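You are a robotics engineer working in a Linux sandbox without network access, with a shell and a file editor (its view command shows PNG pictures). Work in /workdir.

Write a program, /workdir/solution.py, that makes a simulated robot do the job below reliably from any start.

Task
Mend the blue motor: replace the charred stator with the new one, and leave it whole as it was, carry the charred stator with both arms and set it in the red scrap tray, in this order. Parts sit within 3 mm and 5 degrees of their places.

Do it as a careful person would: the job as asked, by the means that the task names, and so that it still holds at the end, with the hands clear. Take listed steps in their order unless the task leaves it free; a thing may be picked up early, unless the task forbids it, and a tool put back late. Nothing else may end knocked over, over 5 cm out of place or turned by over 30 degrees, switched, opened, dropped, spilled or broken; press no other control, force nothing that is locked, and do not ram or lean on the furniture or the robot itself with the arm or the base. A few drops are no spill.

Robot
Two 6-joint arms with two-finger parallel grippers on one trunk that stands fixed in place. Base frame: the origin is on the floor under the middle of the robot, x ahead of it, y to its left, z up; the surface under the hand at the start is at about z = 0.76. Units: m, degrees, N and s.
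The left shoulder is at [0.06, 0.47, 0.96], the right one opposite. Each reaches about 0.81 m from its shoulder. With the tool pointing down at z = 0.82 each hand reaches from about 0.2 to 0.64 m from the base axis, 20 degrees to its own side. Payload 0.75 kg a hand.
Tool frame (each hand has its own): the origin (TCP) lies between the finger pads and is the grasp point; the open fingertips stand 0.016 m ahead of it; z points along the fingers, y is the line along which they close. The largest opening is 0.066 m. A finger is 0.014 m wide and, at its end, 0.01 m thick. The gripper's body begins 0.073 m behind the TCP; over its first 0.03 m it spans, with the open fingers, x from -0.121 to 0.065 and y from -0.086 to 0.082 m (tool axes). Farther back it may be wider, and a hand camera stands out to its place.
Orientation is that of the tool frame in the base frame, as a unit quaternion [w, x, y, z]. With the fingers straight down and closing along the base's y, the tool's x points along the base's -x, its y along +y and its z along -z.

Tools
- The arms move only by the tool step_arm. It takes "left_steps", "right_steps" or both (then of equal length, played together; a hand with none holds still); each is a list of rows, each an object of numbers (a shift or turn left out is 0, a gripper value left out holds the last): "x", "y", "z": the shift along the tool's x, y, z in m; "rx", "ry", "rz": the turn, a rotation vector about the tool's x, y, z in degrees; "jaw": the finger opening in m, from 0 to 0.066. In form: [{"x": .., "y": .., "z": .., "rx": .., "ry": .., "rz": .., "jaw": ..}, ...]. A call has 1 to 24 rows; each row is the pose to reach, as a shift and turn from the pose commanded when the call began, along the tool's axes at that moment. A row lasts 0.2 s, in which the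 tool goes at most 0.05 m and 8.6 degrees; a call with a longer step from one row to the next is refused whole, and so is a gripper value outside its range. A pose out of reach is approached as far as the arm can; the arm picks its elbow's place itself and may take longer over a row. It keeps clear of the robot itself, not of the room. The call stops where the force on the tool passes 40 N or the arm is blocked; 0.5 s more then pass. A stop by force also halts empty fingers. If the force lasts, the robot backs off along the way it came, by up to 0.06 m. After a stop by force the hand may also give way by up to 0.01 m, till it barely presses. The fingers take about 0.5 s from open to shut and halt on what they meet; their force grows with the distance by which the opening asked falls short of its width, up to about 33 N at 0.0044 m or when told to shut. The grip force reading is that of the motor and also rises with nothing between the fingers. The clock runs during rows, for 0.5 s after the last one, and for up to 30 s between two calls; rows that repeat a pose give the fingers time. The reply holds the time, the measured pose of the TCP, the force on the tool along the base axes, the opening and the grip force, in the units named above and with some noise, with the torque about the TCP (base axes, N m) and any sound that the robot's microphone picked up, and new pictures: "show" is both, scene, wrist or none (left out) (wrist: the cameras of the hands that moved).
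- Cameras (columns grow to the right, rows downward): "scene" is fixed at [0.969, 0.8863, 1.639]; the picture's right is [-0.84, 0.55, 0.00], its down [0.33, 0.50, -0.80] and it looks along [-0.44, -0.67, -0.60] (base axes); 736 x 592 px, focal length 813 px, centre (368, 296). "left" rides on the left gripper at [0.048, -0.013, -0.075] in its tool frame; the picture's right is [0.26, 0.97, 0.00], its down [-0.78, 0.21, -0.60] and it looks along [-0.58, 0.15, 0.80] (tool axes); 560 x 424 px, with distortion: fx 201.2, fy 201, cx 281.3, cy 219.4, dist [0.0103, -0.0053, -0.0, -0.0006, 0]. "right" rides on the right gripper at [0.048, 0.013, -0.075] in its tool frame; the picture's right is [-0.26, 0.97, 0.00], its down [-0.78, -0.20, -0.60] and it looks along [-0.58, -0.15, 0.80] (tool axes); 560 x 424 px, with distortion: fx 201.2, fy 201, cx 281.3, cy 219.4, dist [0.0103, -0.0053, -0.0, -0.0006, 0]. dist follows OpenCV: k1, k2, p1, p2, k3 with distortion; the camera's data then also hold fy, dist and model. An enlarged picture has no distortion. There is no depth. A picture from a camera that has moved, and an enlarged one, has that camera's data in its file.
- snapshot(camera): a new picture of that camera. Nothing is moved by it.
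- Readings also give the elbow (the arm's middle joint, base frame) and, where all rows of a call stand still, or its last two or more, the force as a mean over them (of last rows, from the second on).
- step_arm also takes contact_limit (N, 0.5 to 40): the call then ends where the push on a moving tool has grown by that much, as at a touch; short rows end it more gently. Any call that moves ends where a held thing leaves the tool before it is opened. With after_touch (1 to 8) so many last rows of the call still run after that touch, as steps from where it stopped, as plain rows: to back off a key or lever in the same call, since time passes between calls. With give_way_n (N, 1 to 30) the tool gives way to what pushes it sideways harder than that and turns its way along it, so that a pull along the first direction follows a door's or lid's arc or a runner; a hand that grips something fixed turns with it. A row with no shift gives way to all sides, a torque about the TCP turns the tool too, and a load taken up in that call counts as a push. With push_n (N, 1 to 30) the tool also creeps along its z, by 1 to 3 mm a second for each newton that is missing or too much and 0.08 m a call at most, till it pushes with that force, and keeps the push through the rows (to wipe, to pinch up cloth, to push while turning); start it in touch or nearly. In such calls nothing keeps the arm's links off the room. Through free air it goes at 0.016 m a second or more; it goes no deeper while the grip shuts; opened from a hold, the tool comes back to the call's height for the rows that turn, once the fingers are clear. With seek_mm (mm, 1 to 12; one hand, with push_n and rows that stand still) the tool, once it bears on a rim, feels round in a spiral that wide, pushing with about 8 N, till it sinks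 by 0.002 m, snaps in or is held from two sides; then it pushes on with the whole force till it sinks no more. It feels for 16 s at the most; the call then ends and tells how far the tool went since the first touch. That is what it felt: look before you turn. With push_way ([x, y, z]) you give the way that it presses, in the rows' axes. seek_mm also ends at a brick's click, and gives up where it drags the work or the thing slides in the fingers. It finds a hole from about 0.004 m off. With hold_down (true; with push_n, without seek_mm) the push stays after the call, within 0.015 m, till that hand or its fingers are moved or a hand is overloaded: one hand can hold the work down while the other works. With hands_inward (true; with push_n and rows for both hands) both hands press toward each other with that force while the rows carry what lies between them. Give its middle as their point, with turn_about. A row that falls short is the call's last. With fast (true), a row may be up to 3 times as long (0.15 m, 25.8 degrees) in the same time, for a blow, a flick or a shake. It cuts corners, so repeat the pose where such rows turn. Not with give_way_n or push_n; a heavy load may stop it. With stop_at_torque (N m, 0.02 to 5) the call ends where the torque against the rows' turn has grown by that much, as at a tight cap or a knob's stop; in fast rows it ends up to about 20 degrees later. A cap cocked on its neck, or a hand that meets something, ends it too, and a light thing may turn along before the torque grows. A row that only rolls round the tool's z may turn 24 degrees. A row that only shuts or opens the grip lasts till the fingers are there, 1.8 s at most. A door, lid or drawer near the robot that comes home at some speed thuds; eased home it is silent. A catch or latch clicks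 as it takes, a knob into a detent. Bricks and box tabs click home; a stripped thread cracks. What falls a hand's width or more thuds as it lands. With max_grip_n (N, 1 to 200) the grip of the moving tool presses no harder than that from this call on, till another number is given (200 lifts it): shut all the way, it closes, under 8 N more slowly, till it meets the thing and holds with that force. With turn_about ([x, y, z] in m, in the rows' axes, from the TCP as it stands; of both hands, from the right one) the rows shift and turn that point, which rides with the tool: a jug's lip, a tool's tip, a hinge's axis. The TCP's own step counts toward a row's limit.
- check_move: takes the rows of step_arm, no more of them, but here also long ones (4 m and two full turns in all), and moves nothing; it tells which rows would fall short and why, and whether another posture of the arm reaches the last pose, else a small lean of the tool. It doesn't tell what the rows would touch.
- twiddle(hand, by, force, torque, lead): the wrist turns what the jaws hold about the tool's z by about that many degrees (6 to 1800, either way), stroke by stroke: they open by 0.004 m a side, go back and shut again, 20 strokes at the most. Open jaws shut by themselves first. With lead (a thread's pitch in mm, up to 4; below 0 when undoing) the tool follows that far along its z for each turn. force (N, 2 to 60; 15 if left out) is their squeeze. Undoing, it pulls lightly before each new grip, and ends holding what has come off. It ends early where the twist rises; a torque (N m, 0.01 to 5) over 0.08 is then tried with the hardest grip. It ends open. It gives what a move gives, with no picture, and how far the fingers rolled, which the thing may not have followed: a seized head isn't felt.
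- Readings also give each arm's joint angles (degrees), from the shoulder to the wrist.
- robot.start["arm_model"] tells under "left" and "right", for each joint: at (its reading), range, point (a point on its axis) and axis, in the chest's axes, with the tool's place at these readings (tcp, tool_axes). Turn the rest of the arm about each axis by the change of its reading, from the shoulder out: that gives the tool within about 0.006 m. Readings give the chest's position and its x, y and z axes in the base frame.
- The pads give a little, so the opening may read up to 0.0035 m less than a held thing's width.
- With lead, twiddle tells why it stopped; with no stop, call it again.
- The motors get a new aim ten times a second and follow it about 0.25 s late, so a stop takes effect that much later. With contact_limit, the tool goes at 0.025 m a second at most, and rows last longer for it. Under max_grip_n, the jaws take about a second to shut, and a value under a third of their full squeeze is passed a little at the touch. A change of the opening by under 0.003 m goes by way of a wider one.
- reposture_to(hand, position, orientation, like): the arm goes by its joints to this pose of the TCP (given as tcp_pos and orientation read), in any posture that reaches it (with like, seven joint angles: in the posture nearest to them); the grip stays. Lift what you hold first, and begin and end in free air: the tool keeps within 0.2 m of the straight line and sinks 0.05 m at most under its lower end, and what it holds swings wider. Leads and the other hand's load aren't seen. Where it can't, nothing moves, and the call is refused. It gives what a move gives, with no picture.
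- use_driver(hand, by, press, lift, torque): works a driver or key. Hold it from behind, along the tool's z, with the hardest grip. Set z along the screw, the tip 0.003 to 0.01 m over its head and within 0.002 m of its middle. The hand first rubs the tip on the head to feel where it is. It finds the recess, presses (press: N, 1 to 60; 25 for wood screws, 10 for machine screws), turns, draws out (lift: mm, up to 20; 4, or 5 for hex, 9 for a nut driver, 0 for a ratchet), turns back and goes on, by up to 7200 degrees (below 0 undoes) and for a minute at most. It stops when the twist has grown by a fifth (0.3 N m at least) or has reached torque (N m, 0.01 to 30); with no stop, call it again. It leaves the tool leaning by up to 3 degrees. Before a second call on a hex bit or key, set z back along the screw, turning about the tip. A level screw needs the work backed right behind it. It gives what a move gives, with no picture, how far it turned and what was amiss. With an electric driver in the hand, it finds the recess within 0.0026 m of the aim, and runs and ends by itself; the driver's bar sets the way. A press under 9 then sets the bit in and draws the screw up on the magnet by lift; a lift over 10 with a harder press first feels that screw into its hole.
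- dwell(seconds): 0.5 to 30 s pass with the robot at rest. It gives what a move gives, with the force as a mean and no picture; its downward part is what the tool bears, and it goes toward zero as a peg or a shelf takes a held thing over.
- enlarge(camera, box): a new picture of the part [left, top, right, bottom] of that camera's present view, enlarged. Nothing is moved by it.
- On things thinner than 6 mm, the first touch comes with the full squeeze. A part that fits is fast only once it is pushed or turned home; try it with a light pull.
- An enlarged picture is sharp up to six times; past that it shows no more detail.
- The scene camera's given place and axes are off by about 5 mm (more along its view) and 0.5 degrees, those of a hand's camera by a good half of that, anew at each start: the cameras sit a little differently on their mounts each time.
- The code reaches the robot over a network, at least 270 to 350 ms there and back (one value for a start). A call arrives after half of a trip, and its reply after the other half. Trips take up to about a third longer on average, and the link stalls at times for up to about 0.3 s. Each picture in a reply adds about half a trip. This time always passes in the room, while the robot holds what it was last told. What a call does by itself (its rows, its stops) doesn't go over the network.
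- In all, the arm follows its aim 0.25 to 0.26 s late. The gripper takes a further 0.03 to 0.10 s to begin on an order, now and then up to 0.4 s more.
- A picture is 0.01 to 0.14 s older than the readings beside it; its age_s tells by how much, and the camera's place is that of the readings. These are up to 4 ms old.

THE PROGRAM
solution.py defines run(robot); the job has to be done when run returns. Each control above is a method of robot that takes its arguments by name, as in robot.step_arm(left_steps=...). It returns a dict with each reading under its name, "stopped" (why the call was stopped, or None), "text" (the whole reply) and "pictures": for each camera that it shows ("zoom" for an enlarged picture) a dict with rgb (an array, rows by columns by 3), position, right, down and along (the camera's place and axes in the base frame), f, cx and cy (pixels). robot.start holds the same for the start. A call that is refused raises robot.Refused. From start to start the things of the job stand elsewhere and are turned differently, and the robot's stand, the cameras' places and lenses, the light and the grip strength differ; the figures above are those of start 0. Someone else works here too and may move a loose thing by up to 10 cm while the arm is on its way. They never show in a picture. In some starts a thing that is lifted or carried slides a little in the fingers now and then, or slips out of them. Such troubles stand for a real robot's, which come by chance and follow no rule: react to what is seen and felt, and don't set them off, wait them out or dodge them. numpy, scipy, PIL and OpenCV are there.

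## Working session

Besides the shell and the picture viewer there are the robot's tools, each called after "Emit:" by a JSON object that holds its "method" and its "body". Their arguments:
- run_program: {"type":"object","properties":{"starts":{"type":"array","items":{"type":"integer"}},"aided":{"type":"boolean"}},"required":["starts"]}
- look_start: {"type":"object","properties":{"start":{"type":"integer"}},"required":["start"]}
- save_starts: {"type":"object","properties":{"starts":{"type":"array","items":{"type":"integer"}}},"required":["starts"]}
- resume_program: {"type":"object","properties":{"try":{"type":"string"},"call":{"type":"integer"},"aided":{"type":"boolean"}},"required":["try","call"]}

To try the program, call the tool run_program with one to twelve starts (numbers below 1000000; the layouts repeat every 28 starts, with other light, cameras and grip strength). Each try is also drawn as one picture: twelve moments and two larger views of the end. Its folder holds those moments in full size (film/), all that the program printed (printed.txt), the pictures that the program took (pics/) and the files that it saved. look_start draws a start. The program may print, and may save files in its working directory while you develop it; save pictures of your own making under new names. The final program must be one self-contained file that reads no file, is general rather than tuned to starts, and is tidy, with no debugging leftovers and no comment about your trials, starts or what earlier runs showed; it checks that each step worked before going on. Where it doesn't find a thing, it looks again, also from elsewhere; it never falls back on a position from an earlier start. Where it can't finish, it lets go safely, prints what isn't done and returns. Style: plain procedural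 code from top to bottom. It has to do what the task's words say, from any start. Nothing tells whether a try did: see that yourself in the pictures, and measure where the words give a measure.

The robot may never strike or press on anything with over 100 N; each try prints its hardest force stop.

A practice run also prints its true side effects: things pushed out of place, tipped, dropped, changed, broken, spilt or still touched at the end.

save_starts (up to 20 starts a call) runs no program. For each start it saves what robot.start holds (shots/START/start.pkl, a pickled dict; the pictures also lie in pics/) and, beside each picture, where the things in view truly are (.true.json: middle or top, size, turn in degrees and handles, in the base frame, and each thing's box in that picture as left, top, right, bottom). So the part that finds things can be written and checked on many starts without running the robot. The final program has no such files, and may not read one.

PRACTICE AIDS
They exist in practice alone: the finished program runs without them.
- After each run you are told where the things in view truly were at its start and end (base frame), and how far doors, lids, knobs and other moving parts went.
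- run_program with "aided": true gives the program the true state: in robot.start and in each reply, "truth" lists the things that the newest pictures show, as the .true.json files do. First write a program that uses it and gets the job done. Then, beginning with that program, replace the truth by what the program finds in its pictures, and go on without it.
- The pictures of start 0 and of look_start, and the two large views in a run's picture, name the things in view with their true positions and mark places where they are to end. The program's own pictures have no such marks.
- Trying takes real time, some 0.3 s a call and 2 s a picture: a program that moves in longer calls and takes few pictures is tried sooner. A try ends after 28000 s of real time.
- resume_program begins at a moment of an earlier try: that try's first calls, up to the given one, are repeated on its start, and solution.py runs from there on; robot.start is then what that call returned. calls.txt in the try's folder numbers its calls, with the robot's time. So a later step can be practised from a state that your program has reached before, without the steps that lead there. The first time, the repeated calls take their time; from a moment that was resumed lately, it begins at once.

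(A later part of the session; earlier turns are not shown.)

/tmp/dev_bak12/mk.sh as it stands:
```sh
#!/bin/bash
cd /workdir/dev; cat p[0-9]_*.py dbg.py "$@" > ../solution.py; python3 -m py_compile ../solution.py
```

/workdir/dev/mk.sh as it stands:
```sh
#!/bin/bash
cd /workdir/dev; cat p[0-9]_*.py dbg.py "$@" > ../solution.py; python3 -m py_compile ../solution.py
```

Emit:
{"method": "run_program", "body": {"starts": [624,625,626,627,628,629,630,631,632,633,634,635]}}

```text
start 624: the program ran to its end; ended at 802 s after 474 calls; force stops 0; side effects: none; picture: runs/074_start624/film.png
truly, at the start (base frame, m): blue fan bottom cover middle [0.558, -0.193, 0.778], turned -92.0 degrees; new stator middle [0.571, -0.004, 0.853], turned -91.0 degrees; blue fan top cover middle [0.558, -0.193, 0.818], turned -92.0 degrees; charred stator middle [0.558, -0.193, 0.837], turned -92.0 degrees; scrap top [0.581, 0.194, 0.764], turned -82.0 degrees; stator rest middle [0.571, -0.004, 0.775], turned -91.0 degrees; red scrap tray middle [0.581, 0.194, 0.777], turned -82.0 degrees
truly, at the end (base frame, m): blue fan bottom cover middle [0.561, -0.193, 0.778], turned -92.0 degrees; new stator middle [0.561, -0.193, 0.837], turned -93.0 degrees; blue fan top cover middle [0.561, -0.193, 0.818], turned -93.0 degrees; charred stator middle [0.572, 0.169, 0.836], turned -64.0 degrees; scrap top [0.578, 0.19, 0.764], turned -82.0 degrees; red scrap tray middle [0.578, 0.19, 0.777], turned -82.0 degrees
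truly, parts that move: tare key slides from 0 (shut) to 2 (open) mm: -0 at the start, -0 to -0 on the way, -0 at the end; turn counter turns from 0 (shut) to 360 (open) degrees: 0 at the start, 0 to 0 on the way, 0 at the end
The motor is mended and the charred stator is in the tray.

start 625: the program ran to its end; ended at 829 s after 470 calls; force stops 0; side effects: none; picture: runs/074_start625/film.png
truly, at the start (base frame, m): blue fan bottom cover middle [0.534, -0.257, 0.778], turned -98.0 degrees; new stator middle [0.577, -0.058, 0.853], turned -91.0 degrees; blue fan top cover middle [0.534, -0.257, 0.818], turned -98.0 degrees; charred stator middle [0.534, -0.257, 0.837], turned -98.0 degrees; scrap top [0.589, 0.173, 0.764], turned -92.0 degrees; stator rest middle [0.578, -0.058, 0.775], turned -91.0 degrees; red scrap tray middle [0.589, 0.173, 0.777], turned -92.0 degrees
truly, at the end (base frame, m): blue fan bottom cover middle [0.531, -0.257, 0.778], turned -101.0 degrees; new stator middle [0.531, -0.256, 0.837], turned -98.0 degrees; blue fan top cover middle [0.531, -0.257, 0.818], turned -100.0 degrees; charred stator middle [0.581, 0.151, 0.836], turned -69.0 degrees; scrap top [0.59, 0.175, 0.764], turned -91.0 degrees; red scrap tray middle [0.59, 0.175, 0.777], turned -91.0 degrees
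truly, parts that move: tare key slides from 0 (shut) to 2 (open) mm: -0 at the start, -0 to -0 on the way, -0 at the end
The motor is mended and the charred stator is in the tray.

start 626: the program ran to its end; ended at 867 s after 502 calls; force stops 0; side effects: none; picture: runs/074_start626/film.png
truly, at the start (base frame, m): blue fan bottom cover middle [0.551, -0.234, 0.778], turned -95.0 degrees; new stator middle [0.53, 0.024, 0.853], turned -94.0 degrees; blue fan top cover middle [0.551, -0.234, 0.818], turned -95.0 degrees; charred stator middle [0.551, -0.234, 0.837], turned -95.0 degrees; scrap top [0.592, 0.274, 0.764], turned -88.0 degrees; stator rest middle [0.53, 0.024, 0.775], turned -94.0 degrees
truly, at the end (base frame, m): blue fan bottom cover middle [0.554, -0.242, 0.778], turned -98.0 degrees; new stator middle [0.554, -0.242, 0.837], turned -98.0 degrees; blue fan top cover middle [0.554, -0.242, 0.818], turned -97.0 degrees; charred stator middle [0.585, 0.255, 0.836], turned -63.0 degrees; scrap top [0.595, 0.276, 0.764], turned -85.0 degrees; red scrap tray middle [0.595, 0.276, 0.777], turned -85.0 degrees
truly, parts that move: tare key slides from 0 (shut) to 2 (open) mm: -0 at the start, -0 to -0 on the way, -0 at the end; turn counter turns from 0 (shut) to 360 (open) degrees: 0 at the start, 0 to 0 on the way, 0 at the end; combination pliers handle turns from 0 (shut) to 32 (open) degrees: 0 at the start, 0 to 0 on the way, 0 at the end
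The motor is mended and the charred stator is in the tray.

start 627: the program ran to its end; ended at 821 s after 476 calls; force stops 0; side effects: none; picture: runs/074_start627/film.png
truly, at the start (base frame, m): blue fan bottom cover middle [0.509, -0.346, 0.778], turned -91.0 degrees; new stator middle [0.524, -0.048, 0.853], turned -117.0 degrees; blue fan top cover middle [0.509, -0.346, 0.818], turned -91.0 degrees; charred stator middle [0.509, -0.346, 0.837], turned -91.0 degrees; scrap top [0.51, 0.207, 0.764], turned -87.0 degrees; stator rest middle [0.524, -0.048, 0.775], turned -117.0 degrees; red scrap tray middle [0.51, 0.207, 0.777], turned -87.0 degrees
truly, at the end (base frame, m): blue fan bottom cover middle [0.517, -0.347, 0.778], turned -95.0 degrees; new stator middle [0.517, -0.347, 0.837], turned -94.0 degrees; blue fan top cover middle [0.517, -0.347, 0.818], turned -95.0 degrees; charred stator middle [0.499, 0.18, 0.836], turned -77.0 degrees; scrap top [0.509, 0.202, 0.764], turned -88.0 degrees; red scrap tray middle [0.509, 0.202, 0.777], turned -88.0 degrees
truly, parts that move: tare key slides from 0 (shut) to 2 (open) mm: -0 at the start, -0 to -0 on the way, -0 at the end; turn counter turns from 0 (shut) to 360 (open) degrees: 0 at the start, 0 to 0 on the way, 0 at the end
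The motor is mended and the charred stator is in the tray.

start 628: the program ran to its end; ended at 855 s after 499 calls; force stops 0; side effects: none; picture: runs/074_start628/film.png
truly, at the start (base frame, m): blue fan bottom cover middle [0.497, -0.227, 0.778], turned -87.0 degrees; new stator middle [0.506, 0.002, 0.853], turned -98.0 degrees; blue fan top cover middle [0.497, -0.227, 0.818], turned -87.0 degrees; charred stator middle [0.497, -0.227, 0.837], turned -87.0 degrees; scrap top [0.515, 0.277, 0.764], turned -82.0 degrees; stator rest middle [0.506, 0.002, 0.775], turned -98.0 degrees; red scrap tray middle [0.515, 0.277, 0.777], turned -82.0 degrees; wire brush middle [0.685, 0.17, 0.78], turned 87.0 degrees
truly, at the end (base frame, m): blue fan bottom cover middle [0.496, -0.226, 0.778], turned -89.0 degrees; new stator middle [0.496, -0.226, 0.837], turned -90.0 degrees; blue fan top cover middle [0.496, -0.226, 0.818], turned -88.0 degrees; charred stator middle [0.507, 0.248, 0.836], turned -58.0 degrees; scrap top [0.514, 0.272, 0.764], turned -82.0 degrees; red scrap tray middle [0.514, 0.272, 0.777], turned -82.0 degrees
truly, parts that move: tare key slides from 0 (shut) to 2 (open) mm: -0 at the start, -0 to -0 on the way, -0 at the end; turn counter turns from 0 (shut) to 360 (open) degrees: 0 at the start, 0 to 0 on the way, 0 at the end; combination pliers handle turns from 0 (shut) to 32 (open) degrees: 0 at the start, 0 to 0 on the way, 0 at the end
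The motor is mended and the charred stator is in the tray.

start 629: the program ran to its end; ended at 762 s after 447 calls; force stops 0; side effects: none; picture: runs/074_start629/film.png
truly, at the start (base frame, m): blue fan bottom cover middle [0.502, -0.195, 0.778], turned -98.0 degrees; new stator middle [0.548, 0.026, 0.853], turned -96.0 degrees; blue fan top cover middle [0.502, -0.195, 0.818], turned -98.0 degrees; charred stator middle [0.502, -0.195, 0.837], turned -98.0 degrees; scrap top [0.548, 0.297, 0.764], turned -90.0 degrees; stator rest middle [0.548, 0.026, 0.775], turned -96.0 degrees; tare key middle [0.704, -0.142, 0.781], slid to -0.0 (shut 0.0, open 0.002); grey fan top cover middle [0.758, -0.378, 0.833], turned 130.0 degrees
truly, at the end (base frame, m): blue fan bottom cover middle [0.504, -0.192, 0.778], turned -98.0 degrees; new stator middle [0.504, -0.192, 0.837], turned -99.0 degrees; blue fan top cover middle [0.504, -0.192, 0.818], turned -99.0 degrees; charred stator middle [0.532, 0.266, 0.836], turned -73.0 degrees; scrap top [0.541, 0.289, 0.764], turned -91.0 degrees; red scrap tray middle [0.541, 0.289, 0.777], turned -91.0 degrees
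truly, parts that move: tare key slides from 0 (shut) to 2 (open) mm: -0 at the start, -0 to -0 on the way, -0 at the end; turn counter turns from 0 (shut) to 360 (open) degrees: 0 at the start, 0 to 0 on the way, 0 at the end; combination pliers handle turns from 0 (shut) to 32 (open) degrees: 0 at the start, 0 to 0 on the way, 0 at the end
The motor is mended and the charred stator is in the tray.

start 630: the program ran to its end; ended at 940 s after 557 calls; force stops 1, the hardest at 40 N; side effects: none; picture: runs/074_start630/film.png
truly, at the start (base frame, m): blue fan bottom cover middle [0.566, -0.216, 0.778], turned -90.0 degrees; new stator middle [0.536, 0.012, 0.853], turned -92.0 degrees; blue fan top cover middle [0.566, -0.216, 0.818], turned -90.0 degrees; charred stator middle [0.566, -0.216, 0.837], turned -90.0 degrees; scrap top [0.564, 0.222, 0.764], turned -90.0 degrees; stator rest middle [0.536, 0.012, 0.775], turned -92.0 degrees; red scrap tray middle [0.564, 0.222, 0.777], turned -90.0 degrees; wire brush middle [0.735, 0.12, 0.78], turned 87.0 degrees
truly, at the end (base frame, m): blue fan bottom cover middle [0.569, -0.217, 0.778], turned -89.0 degrees; new stator middle [0.569, -0.218, 0.837], turned -89.0 degrees; blue fan top cover middle [0.569, -0.217, 0.818], turned -89.0 degrees; charred stator middle [0.555, 0.197, 0.836], turned -48.0 degrees; scrap top [0.564, 0.225, 0.764], turned -91.0 degrees; red scrap tray middle [0.564, 0.225, 0.777], turned -91.0 degrees
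truly, parts that move: tare key slides from 0 (shut) to 2 (open) mm: -0 at the start, -0 to -0 on the way, -0 at the end; turn counter turns from 0 (shut) to 360 (open) degrees: 0 at the start, 0 to 0 on the way, 0 at the end
Trouble: the cover slipped out of the fingers
Trouble: a hand met something (stopped in row 2 (left hand): the force on the tool passed its limit at 40 N (the readings are from after the stop) (hand on the other arm); the commanded pose is now the measured one)
The motor is mended and the charred stator is in the tray.

start 631: the program ran to its end; ended at 847 s after 483 calls; force stops 0; side effects: none; picture: runs/074_start631/film.png
truly, at the start (base frame, m): blue fan bottom cover middle [0.549, -0.24, 0.778], turned -98.0 degrees; new stator middle [0.568, -0.021, 0.853], turned -106.0 degrees; blue fan top cover middle [0.549, -0.24, 0.818], turned -98.0 degrees; charred stator middle [0.549, -0.24, 0.837], turned -98.0 degrees; scrap top [0.59, 0.228, 0.764], turned -95.0 degrees; stator rest middle [0.568, -0.021, 0.775], turned -106.0 degrees; red scrap tray middle [0.59, 0.228, 0.777], turned -95.0 degrees; wire brush middle [0.735, 0.12, 0.78], turned 87.0 degrees
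truly, at the end (base frame, m): blue fan bottom cover middle [0.55, -0.235, 0.778], turned -100.0 degrees; new stator middle [0.549, -0.235, 0.837], turned -100.0 degrees; blue fan top cover middle [0.55, -0.235, 0.818], turned -100.0 degrees; charred stator middle [0.58, 0.207, 0.836], turned -74.0 degrees; scrap top [0.592, 0.227, 0.764], turned -96.0 degrees; red scrap tray middle [0.592, 0.227, 0.777], turned -96.0 degrees
truly, parts that move: tare key slides from 0 (shut) to 2 (open) mm: -0 at the start, -0 to -0 on the way, -0 at the end; turn counter turns from 0 (shut) to 360 (open) degrees: 0 at the start, 0 to 0 on the way, 0 at the end
The motor is mended and the charred stator is in the tray.

start 632: the program ran to its end; ended at 796 s after 473 calls; force stops 1, the hardest at 40 N; side effects: none; picture: runs/074_start632/film.png
truly, at the start (base frame, m): blue fan bottom cover middle [0.585, -0.268, 0.778], turned -109.0 degrees; new stator middle [0.571, -0.017, 0.853], turned -76.0 degrees; blue fan top cover middle [0.585, -0.268, 0.818], turned -109.0 degrees; charred stator middle [0.585, -0.268, 0.837], turned -109.0 degrees; scrap top [0.616, 0.275, 0.764], turned -92.0 degrees; stator rest middle [0.571, -0.017, 0.775], turned -76.0 degrees
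truly, at the end (base frame, m): blue fan bottom cover middle [0.584, -0.27, 0.778], turned -114.0 degrees; new stator middle [0.584, -0.27, 0.837], turned -113.0 degrees; blue fan top cover middle [0.584, -0.27, 0.818], turned -112.0 degrees; charred stator middle [0.607, 0.248, 0.836], turned -92.0 degrees; scrap top [0.616, 0.27, 0.764], turned -92.0 degrees; red scrap tray middle [0.616, 0.27, 0.777], turned -92.0 degrees
truly, parts that move: tare key slides from 0 (shut) to 2 (open) mm: -0 at the start, -0 to -0 on the way, -0 at the end; turn counter turns from 0 (shut) to 360 (open) degrees: 0 at the start, 0 to 0 on the way, 0 at the end; combination pliers handle turns from 0 (shut) to 32 (open) degrees: 0 at the start, 0 to 0 on the way, 0 at the end
The motor is mended and the charred stator is in the tray.

start 633: the program ran to its end; ended at 955 s after 542 calls; force stops 1, the hardest at 40 N; side effects: none; picture: runs/074_start633/film.png
truly, at the start (base frame, m): blue fan bottom cover middle [0.56, -0.219, 0.778], turned -89.0 degrees; new stator middle [0.558, -0.013, 0.853], turned -81.0 degrees; blue fan top cover middle [0.56, -0.219, 0.818], turned -89.0 degrees; charred stator middle [0.559, -0.219, 0.837], turned -89.0 degrees; scrap top [0.572, 0.24, 0.764], turned -86.0 degrees; stator rest middle [0.558, -0.013, 0.775], turned -81.0 degrees; red scrap tray middle [0.572, 0.24, 0.777], turned -86.0 degrees; tare key middle [0.754, -0.192, 0.781], slid to -0.0 (shut 0.0, open 0.002)
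truly, at the end (base frame, m): blue fan bottom cover middle [0.564, -0.225, 0.778], turned -90.0 degrees; new stator middle [0.563, -0.225, 0.837], turned -90.0 degrees; blue fan top cover middle [0.564, -0.225, 0.818], turned -89.0 degrees; charred stator middle [0.56, 0.208, 0.836], turned -72.0 degrees; scrap top [0.57, 0.231, 0.764], turned -87.0 degrees; red scrap tray middle [0.57, 0.231, 0.777], turned -87.0 degrees
truly, parts that move: tare key slides from 0 (shut) to 2 (open) mm: -0 at the start, -0 to -0 on the way, -0 at the end; turn counter turns from 0 (shut) to 360 (open) degrees: 0 at the start, 0 to 0 on the way, 0 at the end
Trouble: the cover slipped out of the fingers
Trouble: the charred stator has been moved
Trouble: a hand doesn't get to its place
The motor is mended and the charred stator is in the tray.

start 634: the program ran to its end; ended at 709 s after 406 calls; force stops 0; side effects: none; picture: runs/074_start634/film.png
truly, at the start (base frame, m): blue fan bottom cover middle [0.472, -0.22, 0.778], turned -77.0 degrees; new stator middle [0.557, -0.005, 0.853], turned -78.0 degrees; blue fan top cover middle [0.472, -0.22, 0.818], turned -77.0 degrees; charred stator middle [0.472, -0.22, 0.837], turned -77.0 degrees; scrap top [0.527, 0.293, 0.764], turned -105.0 degrees; stator rest middle [0.557, -0.005, 0.775], turned -78.0 degrees
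truly, at the end (base frame, m): blue fan bottom cover middle [0.473, -0.223, 0.778], turned -77.0 degrees; new stator middle [0.473, -0.223, 0.837], turned -77.0 degrees; blue fan top cover middle [0.473, -0.223, 0.818], turned -78.0 degrees; charred stator middle [0.517, 0.268, 0.836], turned -58.0 degrees; scrap top [0.53, 0.288, 0.764], turned -104.0 degrees; red scrap tray middle [0.53, 0.288, 0.777], turned -104.0 degrees
truly, parts that move: tare key slides from 0 (shut) to 2 (open) mm: -0 at the start, -0 to -0 on the way, -0 at the end; turn counter turns from 0 (shut) to 360 (open) degrees: 0 at the start, 0 to 0 on the way, 0 at the end
The motor is mended and the charred stator is in the tray.

start 635: the program ran to its end; ended at 910 s after 547 calls; force stops 0; side effects: none; picture: runs/074_start635/film.png
truly, at the start (base frame, m): blue fan bottom cover middle [0.56, -0.247, 0.778], turned -93.0 degrees; new stator middle [0.521, -0.017, 0.853], turned -75.0 degrees; blue fan top cover middle [0.56, -0.247, 0.818], turned -93.0 degrees; charred stator middle [0.56, -0.247, 0.837], turned -93.0 degrees; scrap top [0.575, 0.21, 0.764], turned -99.0 degrees; stator rest middle [0.521, -0.017, 0.775], turned -75.0 degrees; red scrap tray middle [0.575, 0.21, 0.777], turned -99.0 degrees; wire brush middle [0.735, 0.12, 0.78], turned 87.0 degrees
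truly, at the end (base frame, m): blue fan bottom cover middle [0.562, -0.242, 0.778], turned -97.0 degrees; new stator middle [0.562, -0.242, 0.837], turned -97.0 degrees; blue fan top cover middle [0.562, -0.242, 0.818], turned -95.0 degrees; charred stator middle [0.556, 0.184, 0.836], turned -78.0 degrees; scrap top [0.574, 0.205, 0.764], turned -99.0 degrees; red scrap tray middle [0.574, 0.205, 0.777], turned -99.0 degrees
truly, parts that move: tare key slides from 0 (shut) to 2 (open) mm: -0 at the start, -0 to -0 on the way, -0 at the end; turn counter turns from 0 (shut) to 360 (open) degrees: 0 at the start, 0 to 0 on the way, 0 at the end
Trouble: the cover slipped out of the fingers
The motor is mended and the charred stator is in the tray.
```

```bash
cd /workdir; ls runs/074_start630 | head; for s in 630 632 633; do echo == $s; grep -n -i "stop" runs/074_start$s/calls.txt | head -5; done; head -5 runs/074_start630/calls.txt | cut -c1-300
```

```text
calls.txt
film
film.png
pics
printed.txt
solution.py
== 630
== 632
== 633
1 1.8 s reposture_to
2 3.7 s reposture_to
3 4.1 s snapshot
4 5.0 s enlarge
5 7.5 s reposture_to
```

View /workdir/runs/074_start630/film.png

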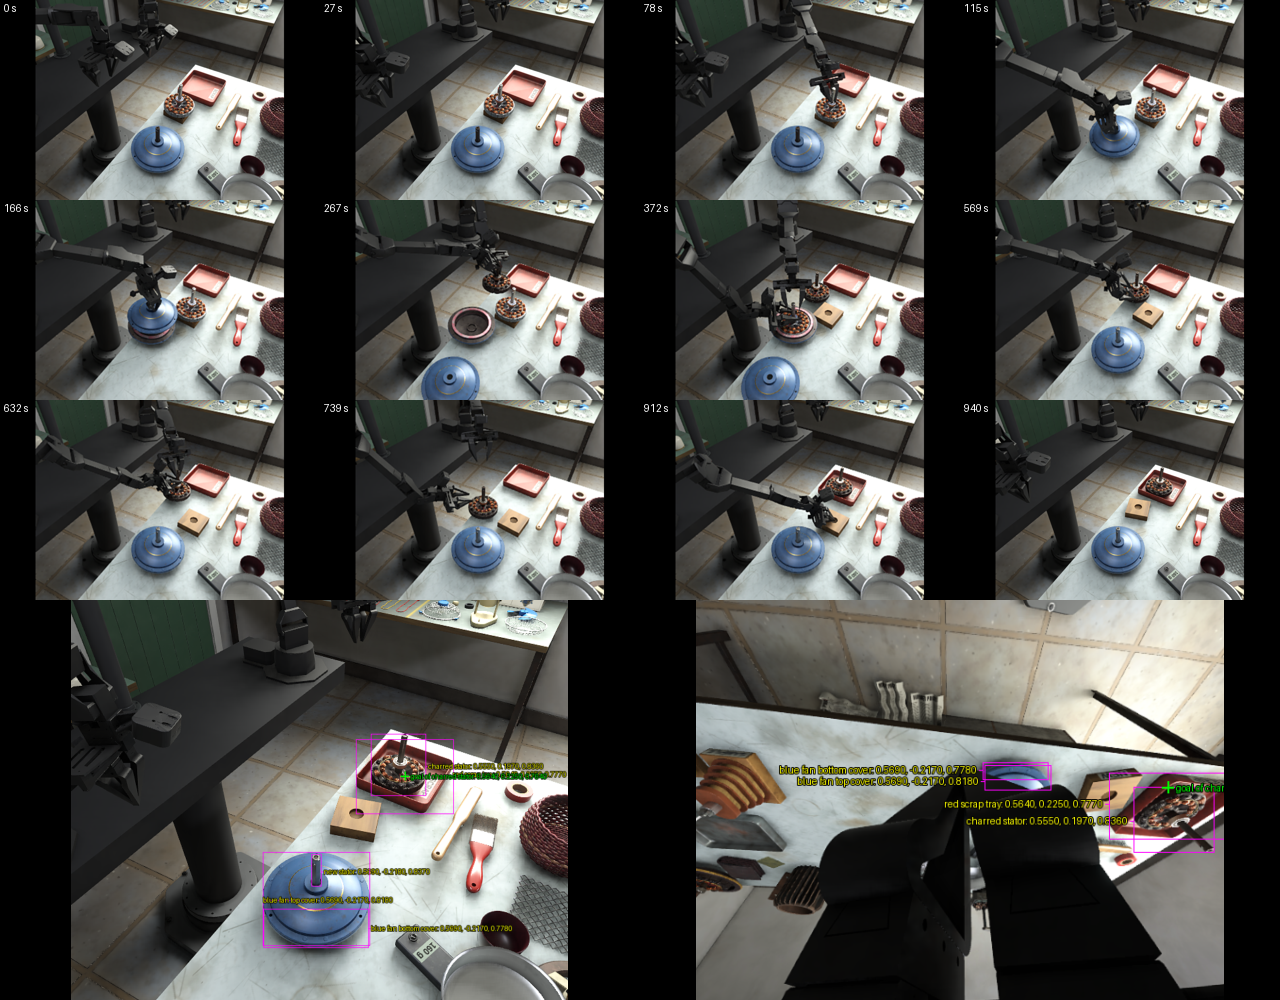

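```bash
cd /workdir; dev/mk.sh e0.py; cat dev/s2.sh dev/lg.sh; ls dev
```

```text
#!/bin/bash
# s2.sh PREFIX: compact steps and troubles
cd /workdir; dev/st.sh $(ls runs | grep ^$1) | python3 -c "
import sys,re
for l in sys.stdin:
    if l.startswith('##'): print(l.strip(),end=' '); continue
    out=[];last=None;n=0;tr=False
    for it in l.strip().split(';'):
        m=re.match(r'([a-z_]+)@(\d+)',it)
        if m:
            if m[1]==last:
                n+=1
                if n==2 and not tr: out.append('|'+m[1][:9]); tr=True
                if n>=2: out.append('+'+m[2])
            else: n=0;tr=False
            last=m[1];at=m[2]
        elif 'heard: pop' in it or 'heard: snap' in it or 'left over' in it or not it.strip(): continue
        else:
            if not tr: out.append('|'+last[:9]+'@'+at); tr=True
            out.append('['+it.strip()[:70]+']')
    print(' '.join(out),'END',last,at)
"
#!/bin/bash
# lg.sh RUN FROM [TO] [WIDTH]: a trimmed piece of a log
sed -n "/$2/,${3:-\$}p" /workdir/runs/$1/log.txt | sed -E 's/^(== [a-z_ ]+call [0-9]+ t=[0-9.]+).*/\1/; s/ +/ /g; s/\[ /[/g; s/ \]/]/g; s/([\[ -])0\./\1./g' | cut -c1-${4:-200}
bias.py
cams.py
dbg.py
draw.py
drift.py
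e0.py
e1.py
e10.py
e11.py
e12.py
e13.py
e14.py
e15.py
e16.py
e17.py
e18.py
e19.py
e2.py
e20.py
e21.py
e22.py
e3.py
e30.py
e31.py
e4.py
e5.py
e6.py
e7.py
e8.py
e9.py
ed.py
edge.py
edge2.py
f1.py
f2.py
final.sh
flats.py
g1.py
io_.py
jump.py
lg.sh
ls.sh
m1.png
m2.png
merits.py
mk.sh
mont.py
p0_head.py
p1_vision.py
p2_camera.py
p3_motion.py
p4_look.py
p5_hands.py
p6_job.py
pops.py
res.py
restyaw.py
s2.sh
slips.py
st.sh
t1.py
t10.py
t11.py
t12.py
t13.py
t14.py
t15.py
t16.py
t17.py
t2.py
t20.py
t21.py
t3.py
t4.py
t5.py
t6.py
t7.py
t8.py
t9.py
tab.py
vs.py
vt.py
x1.py
x2.py
x3.py
x4.py
x5.py
x6.py
x7.py
x8.py
x9.py
xlib.py
zfit.py
```

Emit:
{"method": "run_program", "body": {"starts": [630,632,633], "aided": true}}

```text
start 630: the program ran to its end; ended at 1070 s after 643 calls; force stops 1, the hardest at 40 N; side effects: none; picture: runs/075_start630/film.png
truly, at the start (base frame, m): blue fan bottom cover middle [0.566, -0.216, 0.778], turned -90.0 degrees; new stator middle [0.536, 0.012, 0.853], turned -92.0 degrees; blue fan top cover middle [0.566, -0.216, 0.818], turned -90.0 degrees; charred stator middle [0.566, -0.216, 0.837], turned -90.0 degrees; scrap top [0.564, 0.222, 0.764], turned -90.0 degrees; stator rest middle [0.536, 0.012, 0.775], turned -92.0 degrees; red scrap tray middle [0.564, 0.222, 0.777], turned -90.0 degrees; wire brush middle [0.735, 0.12, 0.78], turned 87.0 degrees
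truly, at the end (base frame, m): blue fan bottom cover middle [0.561, -0.203, 0.778], turned -83.0 degrees; new stator middle [0.561, -0.203, 0.837], turned -84.0 degrees; blue fan top cover middle [0.561, -0.203, 0.818], turned -83.0 degrees; charred stator middle [0.546, 0.188, 0.836], turned -71.0 degrees; scrap top [0.556, 0.215, 0.764], turned -92.0 degrees; red scrap tray middle [0.556, 0.215, 0.777], turned -92.0 degrees
truly, parts that move: tare key slides from 0 (shut) to 2 (open) mm: -0 at the start, -0 to -0 on the way, -0 at the end; turn counter turns from 0 (shut) to 360 (open) degrees: 0 at the start, 0 to 0 on the way, 0 at the end; combination pliers handle turns from 0 (shut) to 32 (open) degrees: 0 at the start, 0 to 0 on the way, 0 at the end

start 632: the program ran to its end; ended at 838 s after 494 calls; force stops 1, the hardest at 40 N; side effects: none; picture: runs/075_start632/film.png
truly, at the start (base frame, m): blue fan bottom cover middle [0.585, -0.268, 0.778], turned -109.0 degrees; new stator middle [0.571, -0.017, 0.853], turned -76.0 degrees; blue fan top cover middle [0.585, -0.268, 0.818], turned -109.0 degrees; charred stator middle [0.585, -0.268, 0.837], turned -109.0 degrees; scrap top [0.616, 0.275, 0.764], turned -92.0 degrees; stator rest middle [0.571, -0.017, 0.775], turned -76.0 degrees
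truly, at the end (base frame, m): blue fan bottom cover middle [0.585, -0.271, 0.778], turned -113.0 degrees; new stator middle [0.585, -0.271, 0.837], turned -112.0 degrees; blue fan top cover middle [0.585, -0.271, 0.818], turned -112.0 degrees; charred stator middle [0.61, 0.255, 0.836], turned -91.0 degrees; scrap top [0.62, 0.278, 0.764], turned -91.0 degrees; red scrap tray middle [0.62, 0.278, 0.777], turned -91.0 degrees
truly, parts that move: tare key slides from 0 (shut) to 2 (open) mm: -0 at the start, -0 to -0 on the way, -0 at the end; turn counter turns from 0 (shut) to 360 (open) degrees: 0 at the start, 0 to 0 on the way, 0 at the end; combination pliers handle turns from 0 (shut) to 32 (open) degrees: 0 at the start, 0 to 0 on the way, 0 at the end

start 633: the program ran to its end; ended at 1114 s after 625 calls; force stops 0; side effects: none; picture: runs/075_start633/film.png
truly, at the start (base frame, m): blue fan bottom cover middle [0.56, -0.219, 0.778], turned -89.0 degrees; new stator middle [0.558, -0.013, 0.853], turned -81.0 degrees; blue fan top cover middle [0.56, -0.219, 0.818], turned -89.0 degrees; charred stator middle [0.559, -0.219, 0.837], turned -89.0 degrees; scrap top [0.572, 0.24, 0.764], turned -86.0 degrees; stator rest middle [0.558, -0.013, 0.775], turned -81.0 degrees; red scrap tray middle [0.572, 0.24, 0.777], turned -86.0 degrees; tare key middle [0.754, -0.192, 0.781], slid to -0.0 (shut 0.0, open 0.002)
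truly, at the end (base frame, m): blue fan bottom cover middle [0.561, -0.22, 0.778], turned -88.0 degrees; new stator middle [0.561, -0.22, 0.837], turned -86.0 degrees; blue fan top cover middle [0.561, -0.22, 0.818], turned -88.0 degrees; charred stator middle [0.573, 0.228, 0.836], turned -68.0 degrees; scrap top [0.58, 0.248, 0.764], turned -84.0 degrees; red scrap tray middle [0.58, 0.248, 0.777], turned -84.0 degrees
truly, parts that move: tare key slides from 0 (shut) to 2 (open) mm: -0 at the start, -0 to -0 on the way, -0 at the end; combination pliers handle turns from 0 (shut) to 32 (open) degrees: 0 at the start, 0 to 0 on the way, 0 at the end; turn counter turns from 0 (shut) to 360 (open) degrees: 0 at the start, 0 to 0 on the way, 0 at the end
```

```bash
cd /workdir; cp /tmp/solution_074.py solution.py; dev/s2.sh 075; for s in 630 632 633; do echo == $s; grep -n -E "STOP|Trouble" runs/075_start$s/log.txt | cut -c1-250; done; cat runs/074_start630/calls.txt | awk '$2>545 && $2<660' | tr '\n' ';' | cut -c1-2500
```

```text
## 075_start630 |push_rest +80 |put_in_ne@185 [STOP 360.9 stopped in row 12 (left hand): the held thing left the tool] [the commanded pose is now the measured one] |close_mot@267 [Trouble: the right hand doesn't see the cover] [Trouble: the cover doesn't come up] [STOP 539.4 stopped in row 4 (right hand): the force on the tool passed] [the commanded pose i] [STOP 547.6 stopped in row 8 (right hand): the held thing left the tool] [the commanded pose is now the measured one] [heard: thud] [Trouble: the cover slipped out of the fingers] +333 +394 |motor_hom +459 END end 643
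## 075_start632 |push_rest +77 |put_in_ne@173 [STOP 344.6 stopped in row 11 (left hand): the force on the tool passed] [the commanded pose i] END end 494
## 075_start633 |close_mot@224 [Trouble: the right hand doesn't see the cover] [Trouble: the cover slipped out of the fingers] +295 |close_mot@346 [STOP 648.4 stopped in row 13 (right hand): the held thing left the too] [the commanded pose is now the measured one] [Trouble: the cover slipped out of the fingers] +423 END end 625
== 630
188:   STOP 360.9 stopped in row 12 (left hand): the held thing left the tool; the commanded pose is now the measured one
244:Trouble: the right hand doesn't see the cover
281:Trouble: the cover doesn't come up
295:   STOP 539.4 stopped in row 4 (right hand): the force on the tool passed its limit at 40 N (the readings are from after the stop); the commanded pose is now the measured one
299:   STOP 547.6 stopped in row 8 (right hand): the held thing left the tool; the commanded pose is now the measured one
302:Trouble: the cover slipped out of the fingers
== 632
187:   STOP 344.6 stopped in row 11 (left hand): the force on the tool passed its limit at 40 N (the readings are from after the stop); the commanded pose is now the measured one
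== 633
227:Trouble: the right hand doesn't see the cover
295:Trouble: the cover slipped out of the fingers
371:   STOP 648.4 stopped in row 13 (right hand): the held thing left the tool; the commanded pose is now the measured one
373:Trouble: the cover slipped out of the fingers
324 545.4 s step_arm;325 547.4 s step_arm;326 549.3 s step_arm;327 550.3 s step_arm;328 551.4 s step_arm;329 552.6 s step_arm;330 553.6 s step_arm;331 555.2 s step_arm;332 556.2 s step_arm;333 557.5 s step_arm;334 560.2 s step_arm;335 562.2 s reposture_to;336 562.5 s enlarge;337 563.8 s enlarge;338 566.9 s reposture_to;339 568.7 s step_arm;340 569.1 s snapshot;341 571.5 s step_arm;342 571.8 s snapshot;343 574.2 s step_arm;344 575.2 s step_arm;345 576.4 s step_arm;346 577.6 s step_arm;347 578.9 s step_arm;348 580.2 s step_arm;349 581.4 s step_arm;350 582.8 s step_arm;351 586.2 s step_arm;352 587.7 s step_arm;353 588.9 s step_arm;354 592.2 s step_arm;355 594.3 s reposture_to;356 594.6 s enlarge;357 596.4 s snapshot;358 597.4 s enlarge;359 599.1 s enlarge;360 600.1 s snapshot;361 601.1 s enlarge;362 602.8 s enlarge;363 604.5 s enlarge;364 607.0 s reposture_to;365 609.9 s reposture_to;366 612.0 s step_arm;367 612.3 s snapshot;368 613.5 s snapshot;369 616.7 s step_arm;370 617.0 s snapshot;371 618.1 s snapshot;372 620.3 s step_arm;373 620.6 s snapshot;374 621.7 s snapshot;375 623.9 s step_arm;376 625.1 s step_arm;377 625.4 s enlarge;378 629.0 s step_arm;379 630.6 s step_arm;380 631.8 s step_arm;381 633.0 s step_arm;382 634.3 s step_arm;383 635.5 s step_arm;384 637.6 s step_arm;385 638.8 s step_arm;386 640.8 s step_arm;387 643.4 s step_arm;388 645.4 s step_arm;389 646.7 s step_arm;390 647.9 s step_arm;391 649.3 s step_arm;392 650.7 s step_arm;393 652.4 s step_arm;394 653.8 s step_arm;395 655.2 s step_arm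;396 656.6 s step_arm;397 658.0 s step_arm;398 659.5 s step_arm;
```

```bash
cd /workdir; cat runs/074_start630/calls.txt | awk '$2>660 && $2<860 {printf "%s:%s:%s ", $1,$2,substr($4,1,4)}'; echo; ls runs/074_start630/pics | tr '\n' ' ' | tail -c 1500; ls runs/074_start630/film
```

```text
399:661.2:step 400:663.0:step 401:664.2:step 402:665.7:step 403:667.9:step 404:669.5:step 405:671.6:repo 406:674.2:step 407:676.9:repo 408:677.2:enla 409:680.0:repo 410:683.1:repo 411:685.1:step 412:685.4:snap 413:686.5:snap 414:690.0:step 415:690.3:snap 416:691.4:snap 417:694.7:step 418:695.1:snap 419:697.3:snap 420:700.4:step 421:701.6:step 422:701.9:enla 423:706.5:step 424:708.1:step 425:709.3:step 426:710.5:step 427:711.8:step 428:713.4:step 429:714.6:step 430:717.8:step 431:719.9:step 432:722.5:step 433:725.2:step 434:726.7:step 435:728.1:step 436:729.5:step 437:731.0:step 438:732.4:step 439:733.6:step 440:734.8:step 441:737.1:step 442:739.1:step 443:741.2:repo 444:743.6:step 445:746.5:repo 446:746.8:enla 447:748.1:enla 448:750.2:repo 449:751.6:step 450:751.9:snap 451:754.7:step 452:755.0:snap 453:757.3:step 454:759.1:step 455:760.1:step 456:761.4:step 457:767.0:step 458:769.5:step 459:770.9:step 460:772.1:step 461:773.4:step 462:776.6:step 463:778.3:repo 464:778.6:enla 465:779.8:enla 466:780.9:enla 467:783.5:repo 468:786.5:repo 469:788.8:step 470:789.1:snap 471:791.3:snap 472:793.8:step 473:794.1:snap 474:795.2:snap 475:797.8:step 476:798.1:snap 477:799.7:snap 478:802.1:step 479:803.4:step 480:803.7:enla 481:807.6:step 482:809.4:step 483:810.8:step 484:812.0:step 485:813.3:step 486:814.5:step 487:815.8:step 488:817.0:step 489:818.3:step 490:819.5:step 491:823.0:step 492:826.3:step 493:829.5:step 494:832.8:step 495:836.1:step 496:837.6:step 497:840.4:step 498:843.0:step 499:844.4:step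 500:846.0:step 501:847.5:step 502:848.9:step 503:850.3:step 504:851.8:step 505:853.0:step 506:854.2:step 507:856.5:step 508:858.5:step 
oom.png 380_zoom.json 380_zoom.png 384_right.json 384_right.png 386_right.json 386_right.png 400_zoom.json 400_zoom.png 401_scene.json 401_scene.png 402_zoom.json 402_zoom.png 403_zoom.json 403_zoom.png 404_scene.json 404_scene.png 405_zoom.json 405_zoom.png 406_zoom.json 406_zoom.png 407_zoom.json 407_zoom.png 411_left.json 411_left.png 412_right.json 412_right.png 414_left.json 414_left.png 415_right.json 415_right.png 417_left.json 417_left.png 418_right.json 418_right.png 421_zoom.json 421_zoom.png 454_zoom.json 454_zoom.png 458_left.json 458_left.png 459_right.json 459_right.png 461_left.json 461_left.png 462_right.json 462_right.png 464_left.json 464_left.png 465_right.json 465_right.png 469_zoom.json 469_zoom.png 494_zoom.json 494_zoom.png 495_zoom.json 495_zoom.png 498_left.json 498_left.png 500_left.json 500_left.png 513_zoom.json 513_zoom.png 514_zoom.json 514_zoom.png 515_zoom.json 515_zoom.png 519_right.json 519_right.png 520_left.json 520_left.png 522_right.json 522_right.png 523_left.json 523_left.png 525_right.json 525_right.png 526_left.json 526_left.png 529_zoom.json 529_zoom.png 563_zoom.json 563_zoom.png 564_zoom.json 564_zoom.png 565_zoom.json 565_zoom.png 568_left.json 568_left.png 570_left.json 570_left.png 583_zoom.json 583_zoom.png 584_zoom.json 584_zoom.png 587_right.json 587_right.png 589_right.json 589_right.png 605_zoom.json 605_zoom.png 606_scene.json 606_scene.png 607_zoom.json 607_zoom.png 608_scene.json 608_scene.png 609_zoom.json 609_zoom.png 00_0s.png
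01_27s.png
02_78s.png
03_115s.png
04_166s.png
05_267s.png
06_372s.png
07_569s.png
08_632s.png
09_739s.png
10_912s.png
11_940s.png
```

```bash
cd /workdir; grep -l "other arm" runs/*/log.txt runs/*/printed.txt 2>/dev/null | tr '\n' ' '; echo; grep -h -o "([a-z ]* on [a-z ]*)" runs/0[4-7]*/log.txt runs/0[4-7]*/printed.txt | sort | uniq -c; grep -c regrip runs/0[5-7]*/log.txt | grep -v ":0" | tr '\n' ' '
```

```text
runs/025_start8/log.txt runs/049_start107/log.txt runs/049_start110/log.txt runs/062_start492/log.txt runs/017_start7/printed.txt runs/024_start23/printed.txt runs/074_start630/printed.txt 
      9 (hand on the other arm)
runs/052_start113/log.txt:1 runs/053_start121/log.txt:1 runs/053_start123/log.txt:1 runs/056_start314/log.txt:1 runs/056_start322/log.txt:1 runs/056_start327/log.txt:1 runs/064_start427/log.txt:1 runs/064_start441/log.txt:1 runs/075_start630/log.txt:2 
```

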